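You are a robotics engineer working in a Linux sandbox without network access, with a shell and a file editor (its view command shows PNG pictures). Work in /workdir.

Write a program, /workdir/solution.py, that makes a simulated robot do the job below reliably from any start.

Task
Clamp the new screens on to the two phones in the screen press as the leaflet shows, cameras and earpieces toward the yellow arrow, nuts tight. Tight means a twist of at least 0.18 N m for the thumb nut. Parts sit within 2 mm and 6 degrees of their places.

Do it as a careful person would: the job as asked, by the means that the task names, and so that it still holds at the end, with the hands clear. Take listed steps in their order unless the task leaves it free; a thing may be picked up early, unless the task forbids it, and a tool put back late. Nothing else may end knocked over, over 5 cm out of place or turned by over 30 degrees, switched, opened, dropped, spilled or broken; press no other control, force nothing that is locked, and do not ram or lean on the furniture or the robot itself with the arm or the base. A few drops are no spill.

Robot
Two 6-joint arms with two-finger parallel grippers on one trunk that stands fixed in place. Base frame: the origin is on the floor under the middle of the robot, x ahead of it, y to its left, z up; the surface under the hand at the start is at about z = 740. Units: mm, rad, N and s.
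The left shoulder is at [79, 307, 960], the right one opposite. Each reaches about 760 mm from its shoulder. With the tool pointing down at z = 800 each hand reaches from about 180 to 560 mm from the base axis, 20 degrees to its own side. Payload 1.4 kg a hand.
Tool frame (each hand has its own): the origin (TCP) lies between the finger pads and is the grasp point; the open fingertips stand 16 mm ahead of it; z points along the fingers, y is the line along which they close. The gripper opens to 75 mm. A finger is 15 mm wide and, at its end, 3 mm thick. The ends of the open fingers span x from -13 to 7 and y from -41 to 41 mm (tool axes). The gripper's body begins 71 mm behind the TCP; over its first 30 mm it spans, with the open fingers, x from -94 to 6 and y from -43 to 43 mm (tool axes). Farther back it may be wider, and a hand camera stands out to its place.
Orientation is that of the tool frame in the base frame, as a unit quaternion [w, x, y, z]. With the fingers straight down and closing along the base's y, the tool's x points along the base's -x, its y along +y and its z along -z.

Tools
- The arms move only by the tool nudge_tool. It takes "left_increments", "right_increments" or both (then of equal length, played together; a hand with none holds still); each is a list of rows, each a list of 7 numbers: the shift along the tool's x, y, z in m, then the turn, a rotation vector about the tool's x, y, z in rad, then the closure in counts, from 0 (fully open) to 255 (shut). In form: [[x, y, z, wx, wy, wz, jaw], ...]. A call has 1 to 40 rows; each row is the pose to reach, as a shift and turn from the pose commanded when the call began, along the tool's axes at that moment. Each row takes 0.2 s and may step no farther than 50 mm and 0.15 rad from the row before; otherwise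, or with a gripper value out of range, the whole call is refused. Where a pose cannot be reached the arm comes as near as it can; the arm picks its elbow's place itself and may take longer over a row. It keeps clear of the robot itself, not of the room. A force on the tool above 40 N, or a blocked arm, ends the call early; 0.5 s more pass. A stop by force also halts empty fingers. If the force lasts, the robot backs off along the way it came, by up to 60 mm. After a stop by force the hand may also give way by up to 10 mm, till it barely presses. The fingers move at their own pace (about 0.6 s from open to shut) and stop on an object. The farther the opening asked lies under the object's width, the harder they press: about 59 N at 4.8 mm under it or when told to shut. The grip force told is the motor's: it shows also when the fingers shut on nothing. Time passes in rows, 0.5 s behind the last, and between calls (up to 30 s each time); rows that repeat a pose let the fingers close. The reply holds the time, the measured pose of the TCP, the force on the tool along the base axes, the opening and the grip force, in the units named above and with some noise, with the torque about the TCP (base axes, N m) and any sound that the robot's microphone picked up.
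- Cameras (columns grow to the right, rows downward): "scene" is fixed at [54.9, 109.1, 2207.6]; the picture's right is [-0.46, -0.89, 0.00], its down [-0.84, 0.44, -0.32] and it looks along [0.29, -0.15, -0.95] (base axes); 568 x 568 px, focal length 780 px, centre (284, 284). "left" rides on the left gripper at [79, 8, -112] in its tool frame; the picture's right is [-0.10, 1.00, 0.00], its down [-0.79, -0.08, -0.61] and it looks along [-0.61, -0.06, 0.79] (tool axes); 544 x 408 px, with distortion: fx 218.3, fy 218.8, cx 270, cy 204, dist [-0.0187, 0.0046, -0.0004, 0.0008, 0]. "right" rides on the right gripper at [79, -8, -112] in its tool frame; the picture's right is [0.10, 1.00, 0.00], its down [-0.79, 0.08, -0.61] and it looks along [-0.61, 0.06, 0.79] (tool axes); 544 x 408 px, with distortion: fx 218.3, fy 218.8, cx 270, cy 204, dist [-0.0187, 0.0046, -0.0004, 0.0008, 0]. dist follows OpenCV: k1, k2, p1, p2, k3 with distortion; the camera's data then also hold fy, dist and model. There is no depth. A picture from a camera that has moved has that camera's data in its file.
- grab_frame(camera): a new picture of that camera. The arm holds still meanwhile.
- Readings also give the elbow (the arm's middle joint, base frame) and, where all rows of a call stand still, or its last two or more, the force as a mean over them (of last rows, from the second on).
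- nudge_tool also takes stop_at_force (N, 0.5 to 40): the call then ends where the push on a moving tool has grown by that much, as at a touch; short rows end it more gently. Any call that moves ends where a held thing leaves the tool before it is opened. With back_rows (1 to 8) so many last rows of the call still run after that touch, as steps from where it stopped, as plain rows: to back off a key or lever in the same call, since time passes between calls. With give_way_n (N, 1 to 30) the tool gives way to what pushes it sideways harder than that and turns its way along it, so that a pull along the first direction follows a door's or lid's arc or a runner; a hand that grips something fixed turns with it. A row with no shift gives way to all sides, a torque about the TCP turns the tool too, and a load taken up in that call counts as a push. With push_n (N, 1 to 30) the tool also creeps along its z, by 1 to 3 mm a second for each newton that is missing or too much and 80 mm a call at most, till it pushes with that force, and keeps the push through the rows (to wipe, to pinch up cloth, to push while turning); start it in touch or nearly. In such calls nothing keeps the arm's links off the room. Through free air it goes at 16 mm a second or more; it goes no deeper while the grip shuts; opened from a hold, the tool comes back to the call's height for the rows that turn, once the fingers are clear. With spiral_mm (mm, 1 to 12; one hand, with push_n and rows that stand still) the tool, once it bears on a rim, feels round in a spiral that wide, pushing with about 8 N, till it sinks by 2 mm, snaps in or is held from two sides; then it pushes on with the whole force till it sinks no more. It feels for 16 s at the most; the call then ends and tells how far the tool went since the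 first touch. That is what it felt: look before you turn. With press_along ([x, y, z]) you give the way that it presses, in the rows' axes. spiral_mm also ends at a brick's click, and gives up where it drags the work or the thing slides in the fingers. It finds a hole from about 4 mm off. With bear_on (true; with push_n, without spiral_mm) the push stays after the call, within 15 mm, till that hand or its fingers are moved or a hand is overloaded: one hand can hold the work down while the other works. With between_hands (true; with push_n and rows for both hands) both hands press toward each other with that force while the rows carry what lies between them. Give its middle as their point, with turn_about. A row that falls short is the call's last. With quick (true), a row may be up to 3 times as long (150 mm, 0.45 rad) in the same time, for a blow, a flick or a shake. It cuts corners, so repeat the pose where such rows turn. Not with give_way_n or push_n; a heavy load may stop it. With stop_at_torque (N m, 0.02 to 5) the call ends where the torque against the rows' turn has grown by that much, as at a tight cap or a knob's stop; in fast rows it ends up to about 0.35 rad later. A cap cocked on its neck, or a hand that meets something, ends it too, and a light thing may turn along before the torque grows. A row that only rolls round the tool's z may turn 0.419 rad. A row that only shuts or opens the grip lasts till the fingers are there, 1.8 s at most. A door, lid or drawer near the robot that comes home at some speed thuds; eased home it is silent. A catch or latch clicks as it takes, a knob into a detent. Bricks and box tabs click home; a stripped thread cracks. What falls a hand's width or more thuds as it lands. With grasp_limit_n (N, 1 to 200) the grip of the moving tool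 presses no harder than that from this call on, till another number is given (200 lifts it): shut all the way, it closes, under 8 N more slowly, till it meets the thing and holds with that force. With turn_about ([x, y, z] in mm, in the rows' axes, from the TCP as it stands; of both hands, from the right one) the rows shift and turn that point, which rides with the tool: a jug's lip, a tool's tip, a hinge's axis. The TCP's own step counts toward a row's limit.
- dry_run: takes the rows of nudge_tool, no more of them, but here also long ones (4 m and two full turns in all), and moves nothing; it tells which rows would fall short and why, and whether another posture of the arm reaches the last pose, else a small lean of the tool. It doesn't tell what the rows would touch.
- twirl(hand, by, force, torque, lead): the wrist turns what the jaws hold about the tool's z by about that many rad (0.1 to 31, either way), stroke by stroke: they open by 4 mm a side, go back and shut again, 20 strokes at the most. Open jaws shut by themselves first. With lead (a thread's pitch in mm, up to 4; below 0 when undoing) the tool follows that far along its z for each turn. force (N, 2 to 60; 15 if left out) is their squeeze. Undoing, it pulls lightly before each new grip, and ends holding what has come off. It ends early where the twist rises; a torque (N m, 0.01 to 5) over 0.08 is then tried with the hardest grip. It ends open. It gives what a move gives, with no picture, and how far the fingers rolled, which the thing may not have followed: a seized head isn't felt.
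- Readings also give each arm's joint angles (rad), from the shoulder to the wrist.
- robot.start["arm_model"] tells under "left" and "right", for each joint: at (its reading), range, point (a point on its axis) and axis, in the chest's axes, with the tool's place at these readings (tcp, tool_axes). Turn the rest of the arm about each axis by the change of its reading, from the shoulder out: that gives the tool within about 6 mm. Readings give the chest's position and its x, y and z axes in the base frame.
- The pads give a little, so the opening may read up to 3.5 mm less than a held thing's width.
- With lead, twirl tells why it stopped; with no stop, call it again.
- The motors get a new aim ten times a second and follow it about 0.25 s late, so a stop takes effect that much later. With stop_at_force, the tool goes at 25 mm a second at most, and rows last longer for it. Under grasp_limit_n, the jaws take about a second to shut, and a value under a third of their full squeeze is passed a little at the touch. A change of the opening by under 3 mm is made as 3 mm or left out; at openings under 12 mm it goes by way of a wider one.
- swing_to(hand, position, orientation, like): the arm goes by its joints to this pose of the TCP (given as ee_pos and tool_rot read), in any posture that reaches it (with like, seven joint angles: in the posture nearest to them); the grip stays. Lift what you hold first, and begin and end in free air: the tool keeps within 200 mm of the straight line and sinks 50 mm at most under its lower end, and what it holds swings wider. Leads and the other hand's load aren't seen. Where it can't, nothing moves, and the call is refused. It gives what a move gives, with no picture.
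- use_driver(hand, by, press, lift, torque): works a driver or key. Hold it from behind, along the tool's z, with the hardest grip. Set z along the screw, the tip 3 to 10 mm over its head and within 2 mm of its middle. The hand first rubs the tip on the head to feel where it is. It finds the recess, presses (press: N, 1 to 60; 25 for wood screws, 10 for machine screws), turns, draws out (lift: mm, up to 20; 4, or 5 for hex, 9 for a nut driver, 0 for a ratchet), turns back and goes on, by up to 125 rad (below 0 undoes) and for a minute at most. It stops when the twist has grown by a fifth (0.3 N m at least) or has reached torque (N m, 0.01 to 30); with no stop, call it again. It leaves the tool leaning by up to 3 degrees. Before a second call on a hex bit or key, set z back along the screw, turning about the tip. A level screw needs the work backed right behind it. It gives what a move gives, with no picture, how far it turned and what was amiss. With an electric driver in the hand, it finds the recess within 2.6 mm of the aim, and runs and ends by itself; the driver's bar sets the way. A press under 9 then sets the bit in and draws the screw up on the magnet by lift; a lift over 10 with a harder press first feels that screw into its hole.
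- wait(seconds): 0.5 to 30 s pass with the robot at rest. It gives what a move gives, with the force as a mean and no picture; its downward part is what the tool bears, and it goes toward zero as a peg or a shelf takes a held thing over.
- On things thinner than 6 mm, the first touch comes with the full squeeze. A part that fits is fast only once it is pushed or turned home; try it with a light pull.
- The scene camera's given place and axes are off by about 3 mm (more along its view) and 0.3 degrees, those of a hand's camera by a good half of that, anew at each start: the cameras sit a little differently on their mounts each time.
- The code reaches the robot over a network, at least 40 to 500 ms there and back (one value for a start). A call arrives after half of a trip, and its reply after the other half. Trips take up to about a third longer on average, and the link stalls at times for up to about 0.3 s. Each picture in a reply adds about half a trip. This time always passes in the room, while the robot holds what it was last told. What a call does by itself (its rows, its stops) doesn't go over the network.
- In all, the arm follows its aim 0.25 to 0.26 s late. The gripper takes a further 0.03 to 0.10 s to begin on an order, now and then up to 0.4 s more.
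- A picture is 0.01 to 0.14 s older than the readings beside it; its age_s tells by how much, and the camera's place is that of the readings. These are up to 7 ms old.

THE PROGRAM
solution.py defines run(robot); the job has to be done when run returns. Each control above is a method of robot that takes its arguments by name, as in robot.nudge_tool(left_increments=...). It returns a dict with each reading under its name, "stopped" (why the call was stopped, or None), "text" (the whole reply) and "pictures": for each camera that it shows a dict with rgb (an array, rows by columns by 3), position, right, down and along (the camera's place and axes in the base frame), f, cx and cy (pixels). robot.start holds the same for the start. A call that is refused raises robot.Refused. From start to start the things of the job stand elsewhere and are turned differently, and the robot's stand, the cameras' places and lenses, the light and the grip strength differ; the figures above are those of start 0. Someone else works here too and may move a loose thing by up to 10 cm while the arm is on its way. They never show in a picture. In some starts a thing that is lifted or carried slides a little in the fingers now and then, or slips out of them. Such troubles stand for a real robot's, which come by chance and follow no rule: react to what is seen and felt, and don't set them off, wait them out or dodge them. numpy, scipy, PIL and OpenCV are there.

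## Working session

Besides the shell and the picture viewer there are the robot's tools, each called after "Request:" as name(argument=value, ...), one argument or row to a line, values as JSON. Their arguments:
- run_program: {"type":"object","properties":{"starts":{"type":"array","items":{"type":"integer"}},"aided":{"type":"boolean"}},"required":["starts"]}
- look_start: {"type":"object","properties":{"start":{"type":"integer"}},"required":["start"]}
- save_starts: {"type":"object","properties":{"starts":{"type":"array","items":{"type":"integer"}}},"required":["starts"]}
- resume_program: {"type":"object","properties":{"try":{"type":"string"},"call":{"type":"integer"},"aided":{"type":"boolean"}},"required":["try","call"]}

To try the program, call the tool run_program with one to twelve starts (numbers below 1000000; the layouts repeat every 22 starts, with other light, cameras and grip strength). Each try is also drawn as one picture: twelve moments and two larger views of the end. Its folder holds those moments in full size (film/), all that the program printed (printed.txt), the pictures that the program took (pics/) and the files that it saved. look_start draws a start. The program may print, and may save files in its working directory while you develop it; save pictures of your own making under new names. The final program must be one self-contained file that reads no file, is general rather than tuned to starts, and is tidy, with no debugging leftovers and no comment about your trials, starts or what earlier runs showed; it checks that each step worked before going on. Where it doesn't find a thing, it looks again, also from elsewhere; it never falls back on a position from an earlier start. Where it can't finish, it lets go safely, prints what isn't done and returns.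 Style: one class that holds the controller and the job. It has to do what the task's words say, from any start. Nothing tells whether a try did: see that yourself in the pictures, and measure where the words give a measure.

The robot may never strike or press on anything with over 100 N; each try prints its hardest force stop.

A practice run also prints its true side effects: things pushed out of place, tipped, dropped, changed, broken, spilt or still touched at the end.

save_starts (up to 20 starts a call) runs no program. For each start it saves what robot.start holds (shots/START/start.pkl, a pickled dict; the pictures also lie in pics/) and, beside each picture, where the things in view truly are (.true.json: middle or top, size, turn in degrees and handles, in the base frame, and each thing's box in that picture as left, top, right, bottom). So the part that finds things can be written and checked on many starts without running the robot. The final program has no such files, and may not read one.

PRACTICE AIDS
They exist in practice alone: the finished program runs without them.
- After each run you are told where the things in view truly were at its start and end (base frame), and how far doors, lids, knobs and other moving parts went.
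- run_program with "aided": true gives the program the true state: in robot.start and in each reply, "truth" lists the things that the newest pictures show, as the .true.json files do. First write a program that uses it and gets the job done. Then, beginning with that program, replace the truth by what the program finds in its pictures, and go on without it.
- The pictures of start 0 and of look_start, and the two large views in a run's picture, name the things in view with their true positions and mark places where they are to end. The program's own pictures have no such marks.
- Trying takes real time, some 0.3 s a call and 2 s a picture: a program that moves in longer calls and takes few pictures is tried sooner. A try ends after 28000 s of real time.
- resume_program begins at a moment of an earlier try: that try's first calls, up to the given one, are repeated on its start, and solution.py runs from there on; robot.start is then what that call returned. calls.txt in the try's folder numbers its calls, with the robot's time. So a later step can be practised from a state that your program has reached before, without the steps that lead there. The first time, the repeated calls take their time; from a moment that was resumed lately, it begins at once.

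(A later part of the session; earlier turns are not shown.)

```bash
cd /workdir && ls && wc -l src/* && cat mk.sh drops.sh brief.sh && ./drops.sh 039_start1
```

```text
brief.sh
drops.sh
exp
fk.sh
kin.py
mk.sh
pics
runs
shots
solution.py
src
src_035
start0
v
  302 src/a_head.py
  155 src/b_map.py
  394 src/c_see.py
  198 src/d_move.py
  465 src/e_job.py
  209 src/f_nut.py
 1723 total
#!/bin/bash
# mk.sh script [run call] : dev build, optionally with an embedded checkpoint
cd /workdir; cat src/[a-f]_*.py exp/dev.py exp/$1.py > solution.py
[ -n "$2" ] && python3 -c "
import base64,zlib
print('STATE = ($3,', base64.b64encode(zlib.compress(open('runs/$2/ck$3.pkl','rb').read())), ')')" >> solution.py
python3 -c "import solution"
#!/bin/bash
# drops.sh RUN: only the parts that had trouble
./brief.sh $1 | python3 -c "
import sys,re
L=[l.rstrip() for l in sys.stdin]; prev=False; last=None;n=0
for l in L:
    hot=bool(re.search('DROP|TROUBLE|HITCH',l))
    if l.startswith('/'): print('\n##',l[-10:],end=''); prev=False; continue
    if hot or prev:
        l=re.sub(r' \| \[\d+\] TROUBLE dropped| \| \[\d+\] HITCH dropped|=[-\d.,]+| \| \[\d+\] TURN.*','',l); l=re.sub(r'TROUBLE the |HITCH the ','!',l); l=re.sub(r' +',' ',l)
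        l=l.replace('has fallen over where neither hand can get at it','FALLEN').replace('is not where it was','gone').replace('hand did not settle','unsettled').replace(' lean ','/').replace('. ',' ').replace('.]',']')
        l=re.sub(r'(\| \[\d+\] !(\w+ FALLEN) ?){2,}',r'| \2 xN',l)
        k=re.sub(r'[-\d]+','',l)
        n=n+1 if k==last else 0; last=k
        print('\n'+l[:230] if n<1 or 'DROP' in l else ' +',end='')
    prev=hot
print()"
#!/bin/bash
for r in /workdir/runs/$1*; do echo $r; grep -E "^\[[0-9]+\] [A-Z]|Error" $r/dev.txt | python3 -c "
import sys,re
o=''
for l in sys.stdin:
    l=re.sub(r' F .*| cost.*','',l.strip()); w=l.split()
    if len(w)>1 and w[1]=='PICK': o+='\n'+l.replace('PICK ','')
    elif len(w)>1 and w[1] in('SUNK','LOWERED'): o+=' '+w[1][0]+re.findall(r'-?\d+\.\d*',l)[2]
    elif len(w)>1 and w[1]=='SEATED': o+=' ='+','.join(re.findall(r'-?\d+\.\d*',l))
    else: o+=' | '+l[:150]
print(o[1:])"; done

## 039_start1
[14] blue mould right/5 | [22] DROP blue mould [ 1 48 76]
[25] blue mould right/5 S-4.3 L28.9 L0.3 
[57] red mould right/5 | [64] DROP red mould [ -3 -48 75]
[69] red mould right/18 | [75] DOWN [ 379 -385 23]
[105] blue phone right/5 | [114] DROP blue phone [ -5 139 27]
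[117] blue phone right/0 L2 
[135] red phone right/5 | [142] DROP red phone [ -91 -317 25]
[145] red phone right/5 L2.1 
[163] white screen right/5 | [172] DROP white screen [ 24 -216 27]
[175] white screen right/0 | [212] !fingers missed the white screen
[216] white screen right/5 | [254] !right unsettled + + + + + + + + +
## 39_start10
[14] red mould right/5 | [24] DROP red mould [ 33 -156 29] | [28] !right arm fell short
[33] red mould right/5 S-4.3 L28.1 L0.4 
[79] red phone right/5 | [86] DROP red phone [ -54 -229 26]
[89] red phone right/5 | [96] HITCH stopped in row 12 (right hand): the held thing left the tool; the commanded pose is now the measured one | [96] TROUBLE stopped in row 12 (right hand): the held thing left the tool; the commande
[101] red phone right/0 L1.6 
[131] blue phone right/20 | [140] DROP blue phone [-65 209 26]
[143] blue phone right/5 L1.7 
[165] white screen right/10 | [167] !white screen gone
[170] white screen right/20 | [181] DROP white screen [ 0 -130 25]
[184] white screen right/5 L4.3 
[202] black screen left/40 | [212] DROP black screen [ -1 132 24]
[215] black screen right/20 | [220] !black screen gone
[223] black screen right/30 L3.2 
[241] pad right/5 | [248] DROP pad [ -5 -133 26]
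[251] pad right/5 L2 
[384] nut right/30 | [399] DROP nut [129 40 51]
[402] nut right/30 S-3.6 L-0.2 
[424] nut left/43 | [435] DOWN [333 -9 -0] | [436] DROP nut [ 42 229 23]
[439] nut left/36 | [447] DOWN [334 -6 2]
[501] nut left/42 | [512] DOWN [333 -9 -0] | [513] DROP nut [136 241 17]
[516] nut left/42 | [524] DOWN [333 -9 -0]
## 39_start14
[16] red mould right/5 | [26] DROP red mould [ 33 -90 71]
[29] red mould right/5 S-4.4 L34.8 L22.7 L0.4 
[130] white screen right/5 | [142] DROP white screen [ 1 -131 26]
[145] white screen right/0 L3.3 
[163] black screen left/40 | [173] DROP black screen [ 68 240 23]
[176] black screen left/35 L2.1 
[219] pad right/10 | [230] DROP pad [-92 175 26]
[234] pad right/10 L1.2 
[361] nut right/35 | [374] DROP nut [126 49 61]
[377] nut right/27 | [387] DOWN [ 511 -280 18]
## 39_start16
[120] white screen right/10 | [134] DROP white screen [ -2 -132 24]
[137] white screen right/5 L2 
[239] bar right/5 | [249] DROP bar [-192 -13 27]
[252] bar right/10 S-1 S-0.3 S0.1 S-1.4 L0.1 
[308] nut right/5 | [310] !nut gone
[313] nut right/0 S0.6 S-3.3 L0.4 
[428] nut right/30 | [441] DROP nut [ 82 -40 82]
[444] nut right/25 | [466] DOWN [ 296 -138 -0]
## 39_start17
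[14] red mould right/5 | [26] DROP red mould [ 23 -94 58]
[29] red mould right/5 S-4.6 L26.5 L0.7 
[53] blue mould left/30 | [63] DROP blue mould [-1 46 72]
[68] blue mould left/30 S-3.5 | [92] !blue mould has shifted in the fingers S-1.8 | [102] !blue mould has shifted in the fingers S-3.7 | [112] !blue mould has shifted in the fingers | [112] !blue mould has shifted in the fingers |
[119] blue mould left/30 S-3.4 L31.2 L13.2 L13.3 L13.2 L13.2 L13.3 | [159] !blue mould has shifted in the fingers S-1.4 | [169] !blue mould has shifted in the fingers S-2.4 L30.4 | [183] !blue mould has shifted in the fingers | [1
[192] blue mould left/30 S-7 | [210] !blue mould has shifted in the fingers S-4.3 | [220] !blue mould has shifted in the fingers S-4.5 | [230] !blue mould has shifted in the fingers | [230] !blue mould has shifted in the fingers |
[239] blue mould left/20 | [265] !blue mould has shifted in the fingers S0.4 S-6.9 L19.3 | [289] !blue mould has shifted in the fingers S-4.7 | [299] !blue mould has shifted in the fingers | [299] !blue mould has shifted in the fi
[306] blue mould left/20 | [322] DOWN [534 42 0]
[338] blue mould left/30 | [340] !blue mould gone | [345] !blue mould has fallen where neither hand can get at it | [350] !blue mould has fallen where neither hand can get at it | [355] !blue mould has fallen where neither hand ca
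```

```bash
cd /workdir && cat src/e_job.py
```

```text
    # Finding the parts.

    def seek(self, view, things):
        """Seeks the things in a view. The table, and so the room up to the wall on the right, reaches a little past each."""
        for thing in things:
            if not thing.found and (view.fits or thing is self.press):
                self.search(view, thing)
                if thing.found and thing is self.black_screen:
                    expected = 0 if thing.last is None else heading(thing.last)
                    if self.earpiece_ahead(view, thing) + 0.25 * np.cos(heading(thing.local) - expected) < 0:
                        self.turn_round(thing)
            if thing.found:
                margin = 280 if thing is self.press else 30
                self.wall = min(self.wall, apply(self.pose(thing), thing.pieces[0].points)[:, 1].min() - margin)

    def survey(self, things, near=None):
        """Looks over the table, from more and more places, till these things are on the map."""
        right, left = self.arms
        stations = [(arm, x, y, z, 0, lean * DEG)
                    for arm, y, z in ((right, -260, 1000), (left, 130, 1000), (right, -430, 970), (right, -100, 970),
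                                      (left, 300, 970), (left, 40, 950))
                    for x, lean in ((390, 5), (260, 0), (510, 22))]
        stations += [(arm, 250, y, 890, 0, -0.2) for arm, y in ((right, -480), (right, -120), (left, 120))]
        if near is not None:
            stations.sort(key=lambda station: norm(station[1:3] - near[:2] + (250 * station[5], 0)))
            arm = min(self.arms, key=lambda arm: norm(arm.shoulder - near) + 60 * arm.parked)
            stations[:0] = [(arm, max(near[0] + 25, 260), near[1], z, yaw, 0) for z, yaw in ((890, 0), (870, 0.7), (870, -0.7))]
        for arm, x, y, z, yaw, lean in stations:
            if all(thing.found for thing in things) and (near is not None or all(a.surveyed for a in self.arms)):
                break
            pose = self.within_reach(arm, hand_pose((x, max(y, self.wall + 100), z), yaw, lean))
            if self.leeway(arm, pose) < 0:
                continue
            self.use(arm)
            arm.jaw = 0
            self.travel(arm, pose)
            view = self.take_view(arm)
            self.fit_fingers(view)
            self.track(view)
            self.seek(view, things)
            arm.surveyed = True
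        return all(thing.found for thing in things)

    def turn_round(self, thing):
        """Swaps the ends of a thing's frame."""
        change = np.eye(len(self.cov))
        change[thing.states, thing.states] = adjoint(spin(np.pi))
        thing.local, self.cov = thing.local @ spin(np.pi), change @ self.cov @ change.T

    def earpiece_ahead(self, view, screen):
        """How much more clearly the earpiece slot shows at a screen's front end than at its back."""
        pose = self.relate(screen, view.arm.camera)[0]
        marks = []
        for end in (1, -1):
            slot, beside = (project(view.picture, apply(pose, lattice((51, y, 2.7), (54, y + 8, 2.7), 0.5) * (end, end, 1)))
                            for y in (-6, -21))
            if not sample(view.free, np.r_[slot, beside], cv2.INTER_NEAREST).all():
                return 0.0
            marks.append(np.log((sample(view.light, slot).mean() + 0.003) / (sample(view.light, beside).mean() + 0.003)))
        self.debug("earpiece", marks)
        return (marks[0] - marks[1]) * (1 if screen.name == "black screen" else -1)

    # Planning a grip.

    @staticmethod
    def jaw_gap(thing, grip):
        return min(np.ptp(thing.pieces[0].corners @ grip[:3, 1]) + 14, 75)

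    def grip_pose(self, thing, yaw, lean, back=0.0):
        """The tool in a part's frame, with the fingers' lowest corner at the height that suits the part."""
        centre = np.clip(lean / (40 * DEG), -1, 1) * 4
        on_riser = thing.parent is self.table and abs(thing.local[2, 3] - RISER) < 1.5
        height = max(self.TIP_HEIGHT[thing.kind], -1 if on_riser else 0.3) + (7 - abs(centre)) * np.sin(abs(lean))
        return spin(yaw) @ hand_pose((-back, 0, height), 0, lean) @ frame((-centre, 0, -16))

    def room_at(self, points, thing, margins=0.0):
        """How far these points stay from all things but this one."""
        room, margins = 20.0, np.broadcast_to(margins, len(points))
        for other in self.things:
            if other.found and other is not thing:
                local = apply(inv(self.pose(other)), points)
                near = (np.abs(local[:, :2]) < other.size[:2] / 2 + 27).all(1) & (local[:, 2] < POST_TOP + 12)
                for piece in other.pieces if near.any() else ():
                    low, high = (*piece.outline.min(0), piece.bottom), (*piece.outline.max(0), piece.top)
                    room = min(room, (box_distance(local[near], low, high) - margins[near]).min())
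        return room

    def clearance(self, tool, thing, opening):
        """The room that the open hand has at this pose, apart from the thing that it handles."""
        fingers, body = apply(raised(tool, 6), self.finger_points(opening)), apply(tool, BODY_POINTS)
        room = self.room_at(np.r_[fingers, body], thing, np.r_[np.zeros(len(fingers)), np.full(len(body), 6)])
        return min(room, body[:, 2].min() - self.pose(self.table)[2, 3] - 3)

    def outlook(self, tool, thing):
        """The room around the camera's line of sight to a nut; other parts are too long to be hidden."""
        lines = [np.linspace(apply(tool, (0, 0, 14)) + (0, 0, 9), apply(raised(tool, up), CAMERA), 30) for up in (0, 45)]
        return self.room_at(np.vstack(lines), thing) if thing.kind == "nut" else np.inf

    def platform_room(self, arm, tool, opening, *more_points):
        """The room that the hand has as it comes down past the platform, both truly and by the readings."""
        def room(pose):
            return box_distance(np.maximum(apply(pose, points), (-np.inf, -np.inf, PLATFORM[0, 2])), *PLATFORM).min() - self.berth

        points = np.vstack([self.finger_points(opening), BODY_POINTS, *more_points])
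        true = room(tool)
        return true if true > 25 else min(true, room(forward(arm.shoulder, self.aim(arm, tool))[0]))

    def overhang(self, tool, pose, thing):
        """How far the hand stands out behind a far part, where the leaflet may be leaning."""
        edge = max(apply(pose, thing.pieces[0].points)[:, 0].max() + 12, self.pose(self.press)[0, 3] + 140)
        body = apply(tool, BODY_POINTS)
        return (body[:, 0] - edge - 0.5 * (body[:, 2] - self.pose(self.table)[2, 3])).max()

    def stance_cost(self, arm, thing, pose, grip, lift):
        """What speaks against gripping the part like this at this pose, and lifting it; infinite if it can't be."""
        tool = pose @ grip
        leeway = self.leeway(arm, tool)
        leeway = leeway if leeway < 0 else min(leeway, self.leeway(arm, raised(tool, lift)))
        if leeway < 0.02 or self.overhang(tool, pose, thing) > 0:
            return np.inf
        gap = self.jaw_gap(thing, grip)
        room = min(self.clearance(tool, thing, gap), self.platform_room(arm, tool, gap, SIGHT_LINE))
        if room < 1:
            return np.inf
        outlook = self.outlook(tool, thing)
        cramp = 3 * max(5 - min(room, outlook), 0) + 200 * (outlook < 1)
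        stretch = max(0.85 + STRAIGHT - self.posture(arm, tool)[2], 0)
        tried = sum(norm(pack(inv(stance) @ tool)[3:]) < 8 * DEG for stance in thing.stances)
        outside = max(self.wall - apply(tool, BODY_POINTS)[:, 1].min(), 0)
        return 80 * max(0.12 - leeway, 0) + cramp + 35 * stretch + 4 * tried**2 + outside

    def plan(self, thing, start, goal, lift=15.0, rough=False):
        """The best arm and grip that take a part from start to goal in one go, or None.
        For a nut that need only get there roughly, the hand may lean farther."""
        is_round, keyed = thing.kind == "nut", thing.kind in ("phone", "screen")
        yaws = np.arange(0, 360, 180 if not is_round else 4 if rough else 12) * DEG
        leans = [*range(-25, self.MOST_LEAN[thing.kind] + 1, 5), *(range(38, 57) if rough and is_round else ())]
        options = itertools.product(leans, (0,) if is_round else (0, 10, -10, 20, -20))
        best = SimpleNamespace(cost=np.inf)
        options = [(abs(lean - 4) + 2 * max(lean - 42, 0) + abs(back), lean * DEG, back) for lean, back in options]
        for base, lean, back in sorted(options):
            grips = [self.grip_pose(thing, yaw, lean, back) for yaw in yaws]
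            for arm in self.arms if base < best.cost else ():
                costs = np.array([self.stance_cost(arm, thing, start, grip, 15) for grip in grips], float)[:, None]
                if np.isfinite(costs).any():
                    costs = base + costs + [self.stance_cost(arm, thing, goal, grip, lift) for grip in grips]
                    costs[~np.eye(len(yaws), dtype=bool) & keyed] = np.inf
                    i, j = np.unravel_index(costs.argmin(), costs.shape)
                    if costs[i, j] < best.cost:
                        best = SimpleNamespace(cost=costs[i, j], arm=arm, grip=grips[i], lean=lean,
                                               turn=spin(yaws[j] - yaws[i]))
        return best if best.cost < np.inf else None

    def fits_at(self, thing, pose, gap=8):
        """Whether a thing at this pose would lie clear of the others."""
        half = thing.size * (0.5, 0.5, 0)
        points = apply(pose, lattice(-half, half, 8))
        return all(box_distance(apply(inv(self.pose(other)), points)[:, :2], -other.size[:2] / 2, other.size[:2] / 2).min() > gap
                   for other in self.things if other.found and other is not thing)

    def plan_relay(self, thing, goal, lift, limit):
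        """The plan that takes a part to a vacated place from which its goal costs less than limit, and that place."""
        start, table = self.pose(thing), self.pose(self.table)
        for yaws in ((0,),) if thing.kind == "nut" else ((0, 180), (25, -25, 155, 205), (60, -60, 120, -120), (90, -90)):
            best = (np.inf, None, None)
            for spot, yaw in itertools.product(self.spots, yaws):
                pose = table @ spot @ spin(yaw * DEG)
                on_riser = spot[2, 3] > RISER / 2
                if (on_riser and (not thing.rest or yaw % 180)) or not self.fits_at(thing, pose):
                    continue
                second = self.plan(thing, pose, goal, lift)
                first = second and second.cost < limit and self.plan(thing, start, pose, rough=True)
                if first:
                    cost = first.cost + 2 * second.cost + 60 * (thing.kind == "screen" and not on_riser)
                    best = min(best, (cost, first, spot @ spin(yaw * DEG) @ first.turn), key=lambda entry: entry[0])
            if best[1]:
                return best[1:]
        return None

    def odd_grips(self, thing):
        """The ways to grip a fallen part about its middle. A nut may be taken from any side,
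        but it keeps its attitude only if the fingers close square to its axis."""
        start, is_round = self.pose(thing), thing.kind == "nut"
        middle, ground = apply(start, thing.middle), apply(start, thing.corners)[:, 2].min()
        along = np.arctan2(start[1, 2], start[0, 2]) if is_round else heading(start)
        variants = (range(0, 360, 15), range(-30, 31, 15), [0]) if is_round else ([0, 180], [0], [0, 6, 10, 14, 17])
        plans = []
        for arm, lean, skew, bank, height in itertools.product(self.arms, range(-45, 55, 9), *variants):
            side = frame(middle + (0, 0, height), (0, 0, along + skew * DEG))
            tool = side @ frame(turn=(bank * DEG, 0, 0)) @ hand_pose(ORIGIN, 0, lean * DEG) @ frame((0, 0, -10))
            fingers = apply(tool, self.finger_points(self.jaw_gap(thing, inv(start) @ tool)))
            grip = inv(start) @ raised(tool, max(ground + 1 - fingers[:, 2].min(), 0))
            slant = abs(grip[2, 1]) * is_round
            cost = self.stance_cost(arm, thing, start, grip, 15) + (abs(lean - 4) + 2 * abs(bank)) / 3 + 4 * height
            plans.append(SimpleNamespace(cost=cost + 100 * slant * np.sqrt(1.1 - slant**2), arm=arm, grip=grip,
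                                         lean=lean * DEG, axis=side[:3, int(is_round)], square=slant < 0.3))
        return sorted((plan for plan in plans if plan.cost < np.inf), key=lambda plan: plan.cost)

    def tippings(self, thing, plans, turn):
        """The plans that allow a fallen part to be turned this far toward upright, each with the part's attitude after that."""
        start = self.pose(thing)
        for plan, way in itertools.product(plans, (1, -1) if turn else (1,)):
            tipped = frame(turn=plan.axis * way * turn * DEG) @ frame(-apply(start, thing.middle)) @ start
            if tipped[2, 2] > start[2, 2] - 0.01 and (tipped @ plan.grip)[2, 2] < -0.54 and (plan.square or not turn):
                lowest = apply(tipped, np.r_[thing.corners, apply(plan.grip, self.finger_points(25))])[:, 2].min()
                yield plan, raised(tipped, -lowest)

    def plan_tipping(self, thing):
        """The plan for gripping a fallen part, and a pose at a vacated place from which it drops the right way up.
        One on its back gets on to its side first, and one that is hard to get at may only be moved."""
        table, is_round = self.pose(self.table), thing.kind == "nut"
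        tilt = np.arccos(np.clip(self.pose(thing)[2, 2], -1, 1)) / DEG
        turns = np.maximum(min(tilt, 90) - np.array([0, 9, 17, 90]), 0) if is_round else [min(tilt, 45) if tilt < 135 else 72]
        best, plans = (np.inf, None, None), self.odd_grips(thing)
        for turn in turns:
            tippings = itertools.islice(self.tippings(thing, plans, turn), 100)
            for (plan, tipped), spot, yaw in itertools.product(tippings, self.spots, np.arange(0, 360, 30) * DEG):
                place = frame(spot[:3, 3], (0, 0, yaw)) @ tipped
                cost = plan.cost + 2 * (turns[0] - turn) + 10 * (1 + place[0, 2]) * is_round
                cost += abs(norm(place[:2, 3] - plan.arm.shoulder[:2]) - 400) / 10
                if cost < best[0] and spot[2, 3] < RISER / 2:
                    cost += self.stance_cost(plan.arm, thing, table @ place, plan.grip, 30)
                    if cost < best[0] and self.fits_at(thing, table @ place):
                        best = (cost, plan, place)
        if best[1] is None:
            self.lose(thing)
            raise RuntimeError(f"the {thing.name} has fallen where neither hand can get at it")
        return best[1:]

    def plan_drag(self, thing):
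        """The arm, tool pose and shift that draw a thing to where it can be gripped."""
        start = self.pose(thing)
        for gap, angle, length in itertools.product((20, 8), np.array([0, 30, -30, 180, 90, -90]) * DEG, (50, 70, 30)):
            shift = frame((length * np.cos(angle), length * np.sin(angle), 0))
            short = blend(start, shift @ start, 0.8)
            if not self.fits_at(thing, shift @ start, gap) or not self.plan(thing, short, short, rough=True):
                continue
            best = SimpleNamespace(merit=-np.inf)
            for along, lean, yaw, arm in itertools.product((0, 0.2, -0.2), range(-25, 31, 5), (90, -90), self.arms):
                top = apply(start, thing.size * (along, 0, 1))
                tool = hand_pose(top, heading(start) + yaw * DEG, lean * DEG) @ frame((-7 * np.sign(lean), 0, -16))
                way = [raised(tool, 30), *[blend(tool, shift @ tool, share) for share in np.linspace(0, 1, 7)]]
                if min(self.leeway(arm, pose) for pose in way) > 0.05:
                    room = min(self.platform_room(arm, tool, 75), *[self.clearance(pose, thing, 75) - 2 for pose in way])
                    merit = min(room, 8) - 20 * abs(along) - abs(lean) / 10
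                    if room > 1 and merit > best.merit:
                        best = SimpleNamespace(merit=merit, arm=arm, grip=inv(start) @ tool, shift=shift)
            if best.merit > -np.inf:
                return best
        raise LookupError(f"neither hand can get at the {thing.name}")

    # Handling a part.

    def lose(self, thing):
        thing.found, thing.known, thing.last = False, False, self.relate(thing, self.table)[0]

    def sight(self, arm, thing):
        """Looks at a thing that is about to be gripped, and takes it off the map if it has gone."""
        view = self.look(arm, *[self.press] * (thing.parent is self.press), thing)
        hidden = thing.kind == "nut" and self.visible_edges(view, thing, self.draw_labels(view))[1] < 0.4
        if thing.number not in view.fits and not hidden:
            self.lose(thing)
            raise RuntimeError(f"the {thing.name} is not where it was")
        return view

    def pick(self, thing, plan):
        def goal():
            return self.pose(thing) @ plan.grip

        arm = plan.arm
        self.use(arm)
        narrow = int(255 * (1 - self.jaw_gap(thing, plan.grip) / 75))
        arm.jaw = 0 if self.platform_room(arm, goal(), 75) > 3 else narrow
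        thing.stances.append(goal())
        self.travel(arm, raised(goal(), 45))
        view = self.sight(arm, thing)
        if thing.kind == "screen" and self.earpiece_ahead(view, thing) < -0.25:
            self.turn_round(thing)
            raise RuntimeError("the earpiece is at the other end")
        arm.jaw = narrow
        tolerance = spread(2 if thing.kind == "nut" else 4, 1.5, 0.8, 0.8, 2.5, 2) * (1.5 if thing.tumbled else 1)
        cramped = self.clearance(goal(), thing, self.jaw_gap(thing, plan.grip)) < 8
        self.servo(arm, arm.tool, goal, tolerance, lambda: self.sight(arm, thing), PLATE_TOP * cramped, give=3.5)
        self.set_jaws(arm, 0, grasp_limit_n=self.SQUEEZE[thing.kind])
        if not self.grips(arm, thing):
            self.lose(thing)
            raise RuntimeError(f"the fingers missed the {thing.name}")
        self.hold(arm, thing)
        self.look(arm, thing)

    def hold(self, arm, thing):
        """Hangs a thing on the tool in the map; the fingers have centred it between them."""
        thing.home = self.relate(thing, self.table)[0]
        if abs(thing.home[2, 3] - thing.rest) < 1 and thing.home[2, 2] > np.cos(DEG):
            self.spots.append(thing.home)
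        self.attach(thing, arm.tool)
        arm.held = thing
        if thing.kind != "nut" and not thing.tumbled:
            across = thing.local[1, :2]
            thing.local = thing.local @ spin(-np.arctan(across[0] / across[1]))
        thing.local[1, 3] -= apply(thing.local, thing.middle)[1]
        self.loosen(thing, spread(0.7, 0.7, 0.2, 0.4, 0.3, 0.5))

    def let_go(self, arm, parent, place):
        """Opens the fingers just over a pose on the table or the press, and draws the hand away."""
        thing, arm.held = arm.held, None
        self.attach(thing, parent)
        self.settle(thing, place, spread(99, 99, 1.2, 0.7, 0.7, 999))
        self.set_jaws(arm, self.opening(arm) + 15)
        tool = self.pose(arm.tool)
        if thing.tumbled:
            self.lose(thing)
        self.glide(arm, self.within_reach(arm, tool @ frame((0, 0, -45)) if thing.tumbled else raised(tool, 45)))

    def set_down(self, arm, place):
        """Lays the held thing at a pose on the table. A nut that has tipped in the fingers is left to right itself."""
        def goal():
            tip = pack(inv(gripped) @ thing.local)[3:] * (thing.kind == "nut" or thing.tumbled)
            return self.pose(self.table) @ raised(place, 1 + 8 * norm(tip)) @ frame(turn=tip)

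        thing, gripped = arm.held, arm.held.local
        self.travel(arm, raised(goal(), 14) @ inv(thing.local))
        self.look(arm, thing)
        try:
            self.servo(arm, thing, goal, spread(3, 3, 2, 3, 3, 3), lambda: self.look(arm, thing))
        except RuntimeError:
            if self.pose(thing)[2, 3] > goal()[2, 3] + 20 or not self.grips(arm, thing):
                raise
        self.let_go(arm, self.table, place)

    def settle(self, thing, place, sigmas):
        """Tells the map that a thing has come to rest at this pose on its parent; a nut may be turned any way."""
        information = np.diag(sigmas**-2)
        if thing.kind == "nut":
            place = place @ spin(heading(inv(place) @ thing.local))
        self.loosen(thing, spread(0.7, 0.7, 2.5, 2, 2, 0.7))
        self.fuse(thing, thing.parent, information, information @ pack(inv(thing.local) @ place))

    def drag(self, thing, plan):
        """Presses the fingertips on a thing and draws it over the table."""
        def goal():
            return raised(self.pose(thing) @ plan.grip, 2)

        arm = plan.arm
        self.use(arm)
        arm.jaw = 0
        self.travel(arm, raised(plan.shift @ goal(), 40))
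        self.sight(arm, thing)
        self.glide(arm, raised(goal(), 15))
        self.servo(arm, arm.tool, goal, spread(3, 5, 2, 1, 4, 4), lambda: self.look(arm, thing))
        shares = np.r_[np.zeros(5), eased(norm(plan.shift[:3, 3]) / 4)]
        path = [self.aim(arm, raised(blend(goal(), plan.shift @ goal(), share), -2)) for share in shares]
        down = np.outer(np.minimum(np.arange(len(path)) * 1.3, 5), (0, 0, -1))
        self.drive(arm, path, down + np.outer(shares, plan.shift[:3, 3] / norm(plan.shift[:3, 3])))
        self.drive(arm, [arm.joints])
        self.glide(arm, self.within_reach(arm, raised(self.pose(arm.tool), 45)))
        self.lose(thing)
        thing.last = plan.shift @ thing.last

    def misfit(self, thing, seat):
        """How far a part is shifted and turned from a pose in the press."""
        return pack(inv(seat) @ self.relate(thing, self.press)[0])

    def watch(self, arm):
        """Looks at the press and at the part in the hand."""
        view = self.look(arm, self.press, arm.held)
        if arm.held.number not in view.fits and (arm.held is not self.black_screen or not self.sees_press(view)):
            raise RuntimeError(f"the {arm.held.name} has shifted in the fingers")
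        return view

    def centre(self, arm, place, tolerance, straight=0.0, give=0.0):
        """Brings the held part to a pose in the press, which may lie straight mm deep in a pocket."""
        def observe():
            self.watch(arm)
            if straight and self.misfit(arm.held, place)[2] > 0.6 * straight:
                raise RuntimeError(f"the {arm.held.name} has caught on the mould")

        self.servo(arm, arm.held, lambda: self.pose(self.press) @ place, tolerance, observe, straight, give)

    def carrying(self, arm, place):
        """The tool's pose at which the held part has a pose in the press."""
        return self.pose(self.press) @ place @ inv(arm.held.local)

    def engage(self, arm, mouth, tolerance):
        """Lines the held part up over its posts and lowers it a little; if it sits on their tips, tries round about."""
        thing = arm.held
        for x, y in ((0, 0), (0, 0), (1.5, 0), (-1.5, 0), (0, 1.3), (0, -1.3), (2.8, 0), (-2.8, 0)):
            place = frame((x, y, 0)) @ mouth
            self.centre(arm, raised(place, 4), tolerance)
            self.glide(arm, self.carrying(arm, raised(place, -4)), 1.3)
            self.watch(arm)
            self.debug("sunk", thing, mouth)
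            miss = self.misfit(thing, place)
            if miss[2] + abs(miss[4]) * thing.size[0] / 2 < -0.8 and np.abs(miss[:2]).max() < 2.2:
                return
        raise RuntimeError(f"the {thing.name} does not go in")

    def lower(self, arm, seat):
        """Slides the held part down the posts, and works it to and fro where it catches."""
        thing, stuck = arm.held, False
        for number in range(14):
            before = self.misfit(thing, seat)[2]
            depth = min(before + stuck, 5 if stuck else 13 if before > 34 else 40)
            heights = np.linspace(before + 1.5 * stuck, before - depth, 19 if stuck else 13)
            path = [self.aim(arm, self.carrying(arm, raised(seat, height))) for height in heights]
            sway = np.sin(np.arange(len(path)) * np.pi / 3) * (4.5 if stuck else 1.2 * (depth < 14))
            way = apply(spin((1 + number // 2 * 0.5) * np.pi / 2), self.pose(self.press)[:3, 0])
            self.drive(arm, path, np.outer(sway, way) - (0, 0, 1))
            self.watch(arm)
            self.debug("lowered", thing, seat)
            after = self.misfit(thing, seat)[2]
            if after < (4 if stuck else 1.5):
                return
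            stuck = before - after < max(depth - 3, 1.5)
        raise RuntimeError(f"the {thing.name} is stuck")

    def slide_on(self, arm, seat):
        """Puts the held mould or bar over its posts."""
        mouth = raised(seat, POST_TOP - seat[2, 3])
        self.travel(arm, self.carrying(arm, raised(mouth, 14)))
        self.watch(arm)
        self.engage(arm, mouth, spread(0.8, 0.7, 3, 1.5, 1, 0.35))
        self.lower(arm, seat)
        self.drive(arm, [arm.joints])

    def set_on(self, arm, seat):
        """Puts the held nut over its post, and lowers it on to the thread."""
        mouth = raised(seat, POST_TOP - seat[2, 3])
        self.travel(arm, self.carrying(arm, raised(mouth, 14)))
        self.watch(arm)
        self.engage(arm, mouth, spread(0.7, 0.7, 3, 2, 2, 30))
        self.glide(arm, self.carrying(arm, seat), 1.3, (0, 0, -1))
        self.watch(arm)
        self.debug("lowered", arm.held, seat)
        self.drive(arm, [arm.joints])

    def lay_in(self, arm, seat):
        """Brings the held part in between the posts, and centres it just over its seat in the mould."""
        thing = arm.held
        mouth = raised(seat, BRACKET_TOP - seat[2, 3])
        gate = frame((0, np.sign(seat[1, 3]) * 85, -8)) @ mouth
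        if self.relate(thing, self.press)[0][1, 3] / gate[1, 3] > 0.9:
            self.travel(arm, self.carrying(arm, gate))
        self.travel(arm, self.carrying(arm, raised(mouth, 12)))
        self.watch(arm)
        self.centre(arm, raised(mouth, 4), spread(1.3, 1.3, 3, 2, 1.5, 1))
        gap, straight = {"screen": (3.2, 0), "phone": (1.8, 11)}.get(thing.kind, (1.8, 0))
        self.centre(arm, raised(seat, gap), spread(0.7, 0.6, 1.8, 1.5, 1.2, 0.6), straight, give=1)
        self.debug("lowered", thing, seat)

    def insert(self, arm, thing, seat):
        """Takes the held part to its seat, lets it go and looks where it has come to lie."""
        method = {"mould": self.slide_on, "bar": self.slide_on, "nut": self.set_on}.get(thing.kind, self.lay_in)
        for tries_left in (2, 1, 0):
            try:
                method(arm, seat)
                break
            except RuntimeError as error:
                self.debug("HITCH", error)
                if not tries_left or not self.grips(arm, thing):
                    raise
        self.let_go(arm, self.press, seat)
        self.sight(arm, thing)
        self.debug("seated", thing, seat)
```

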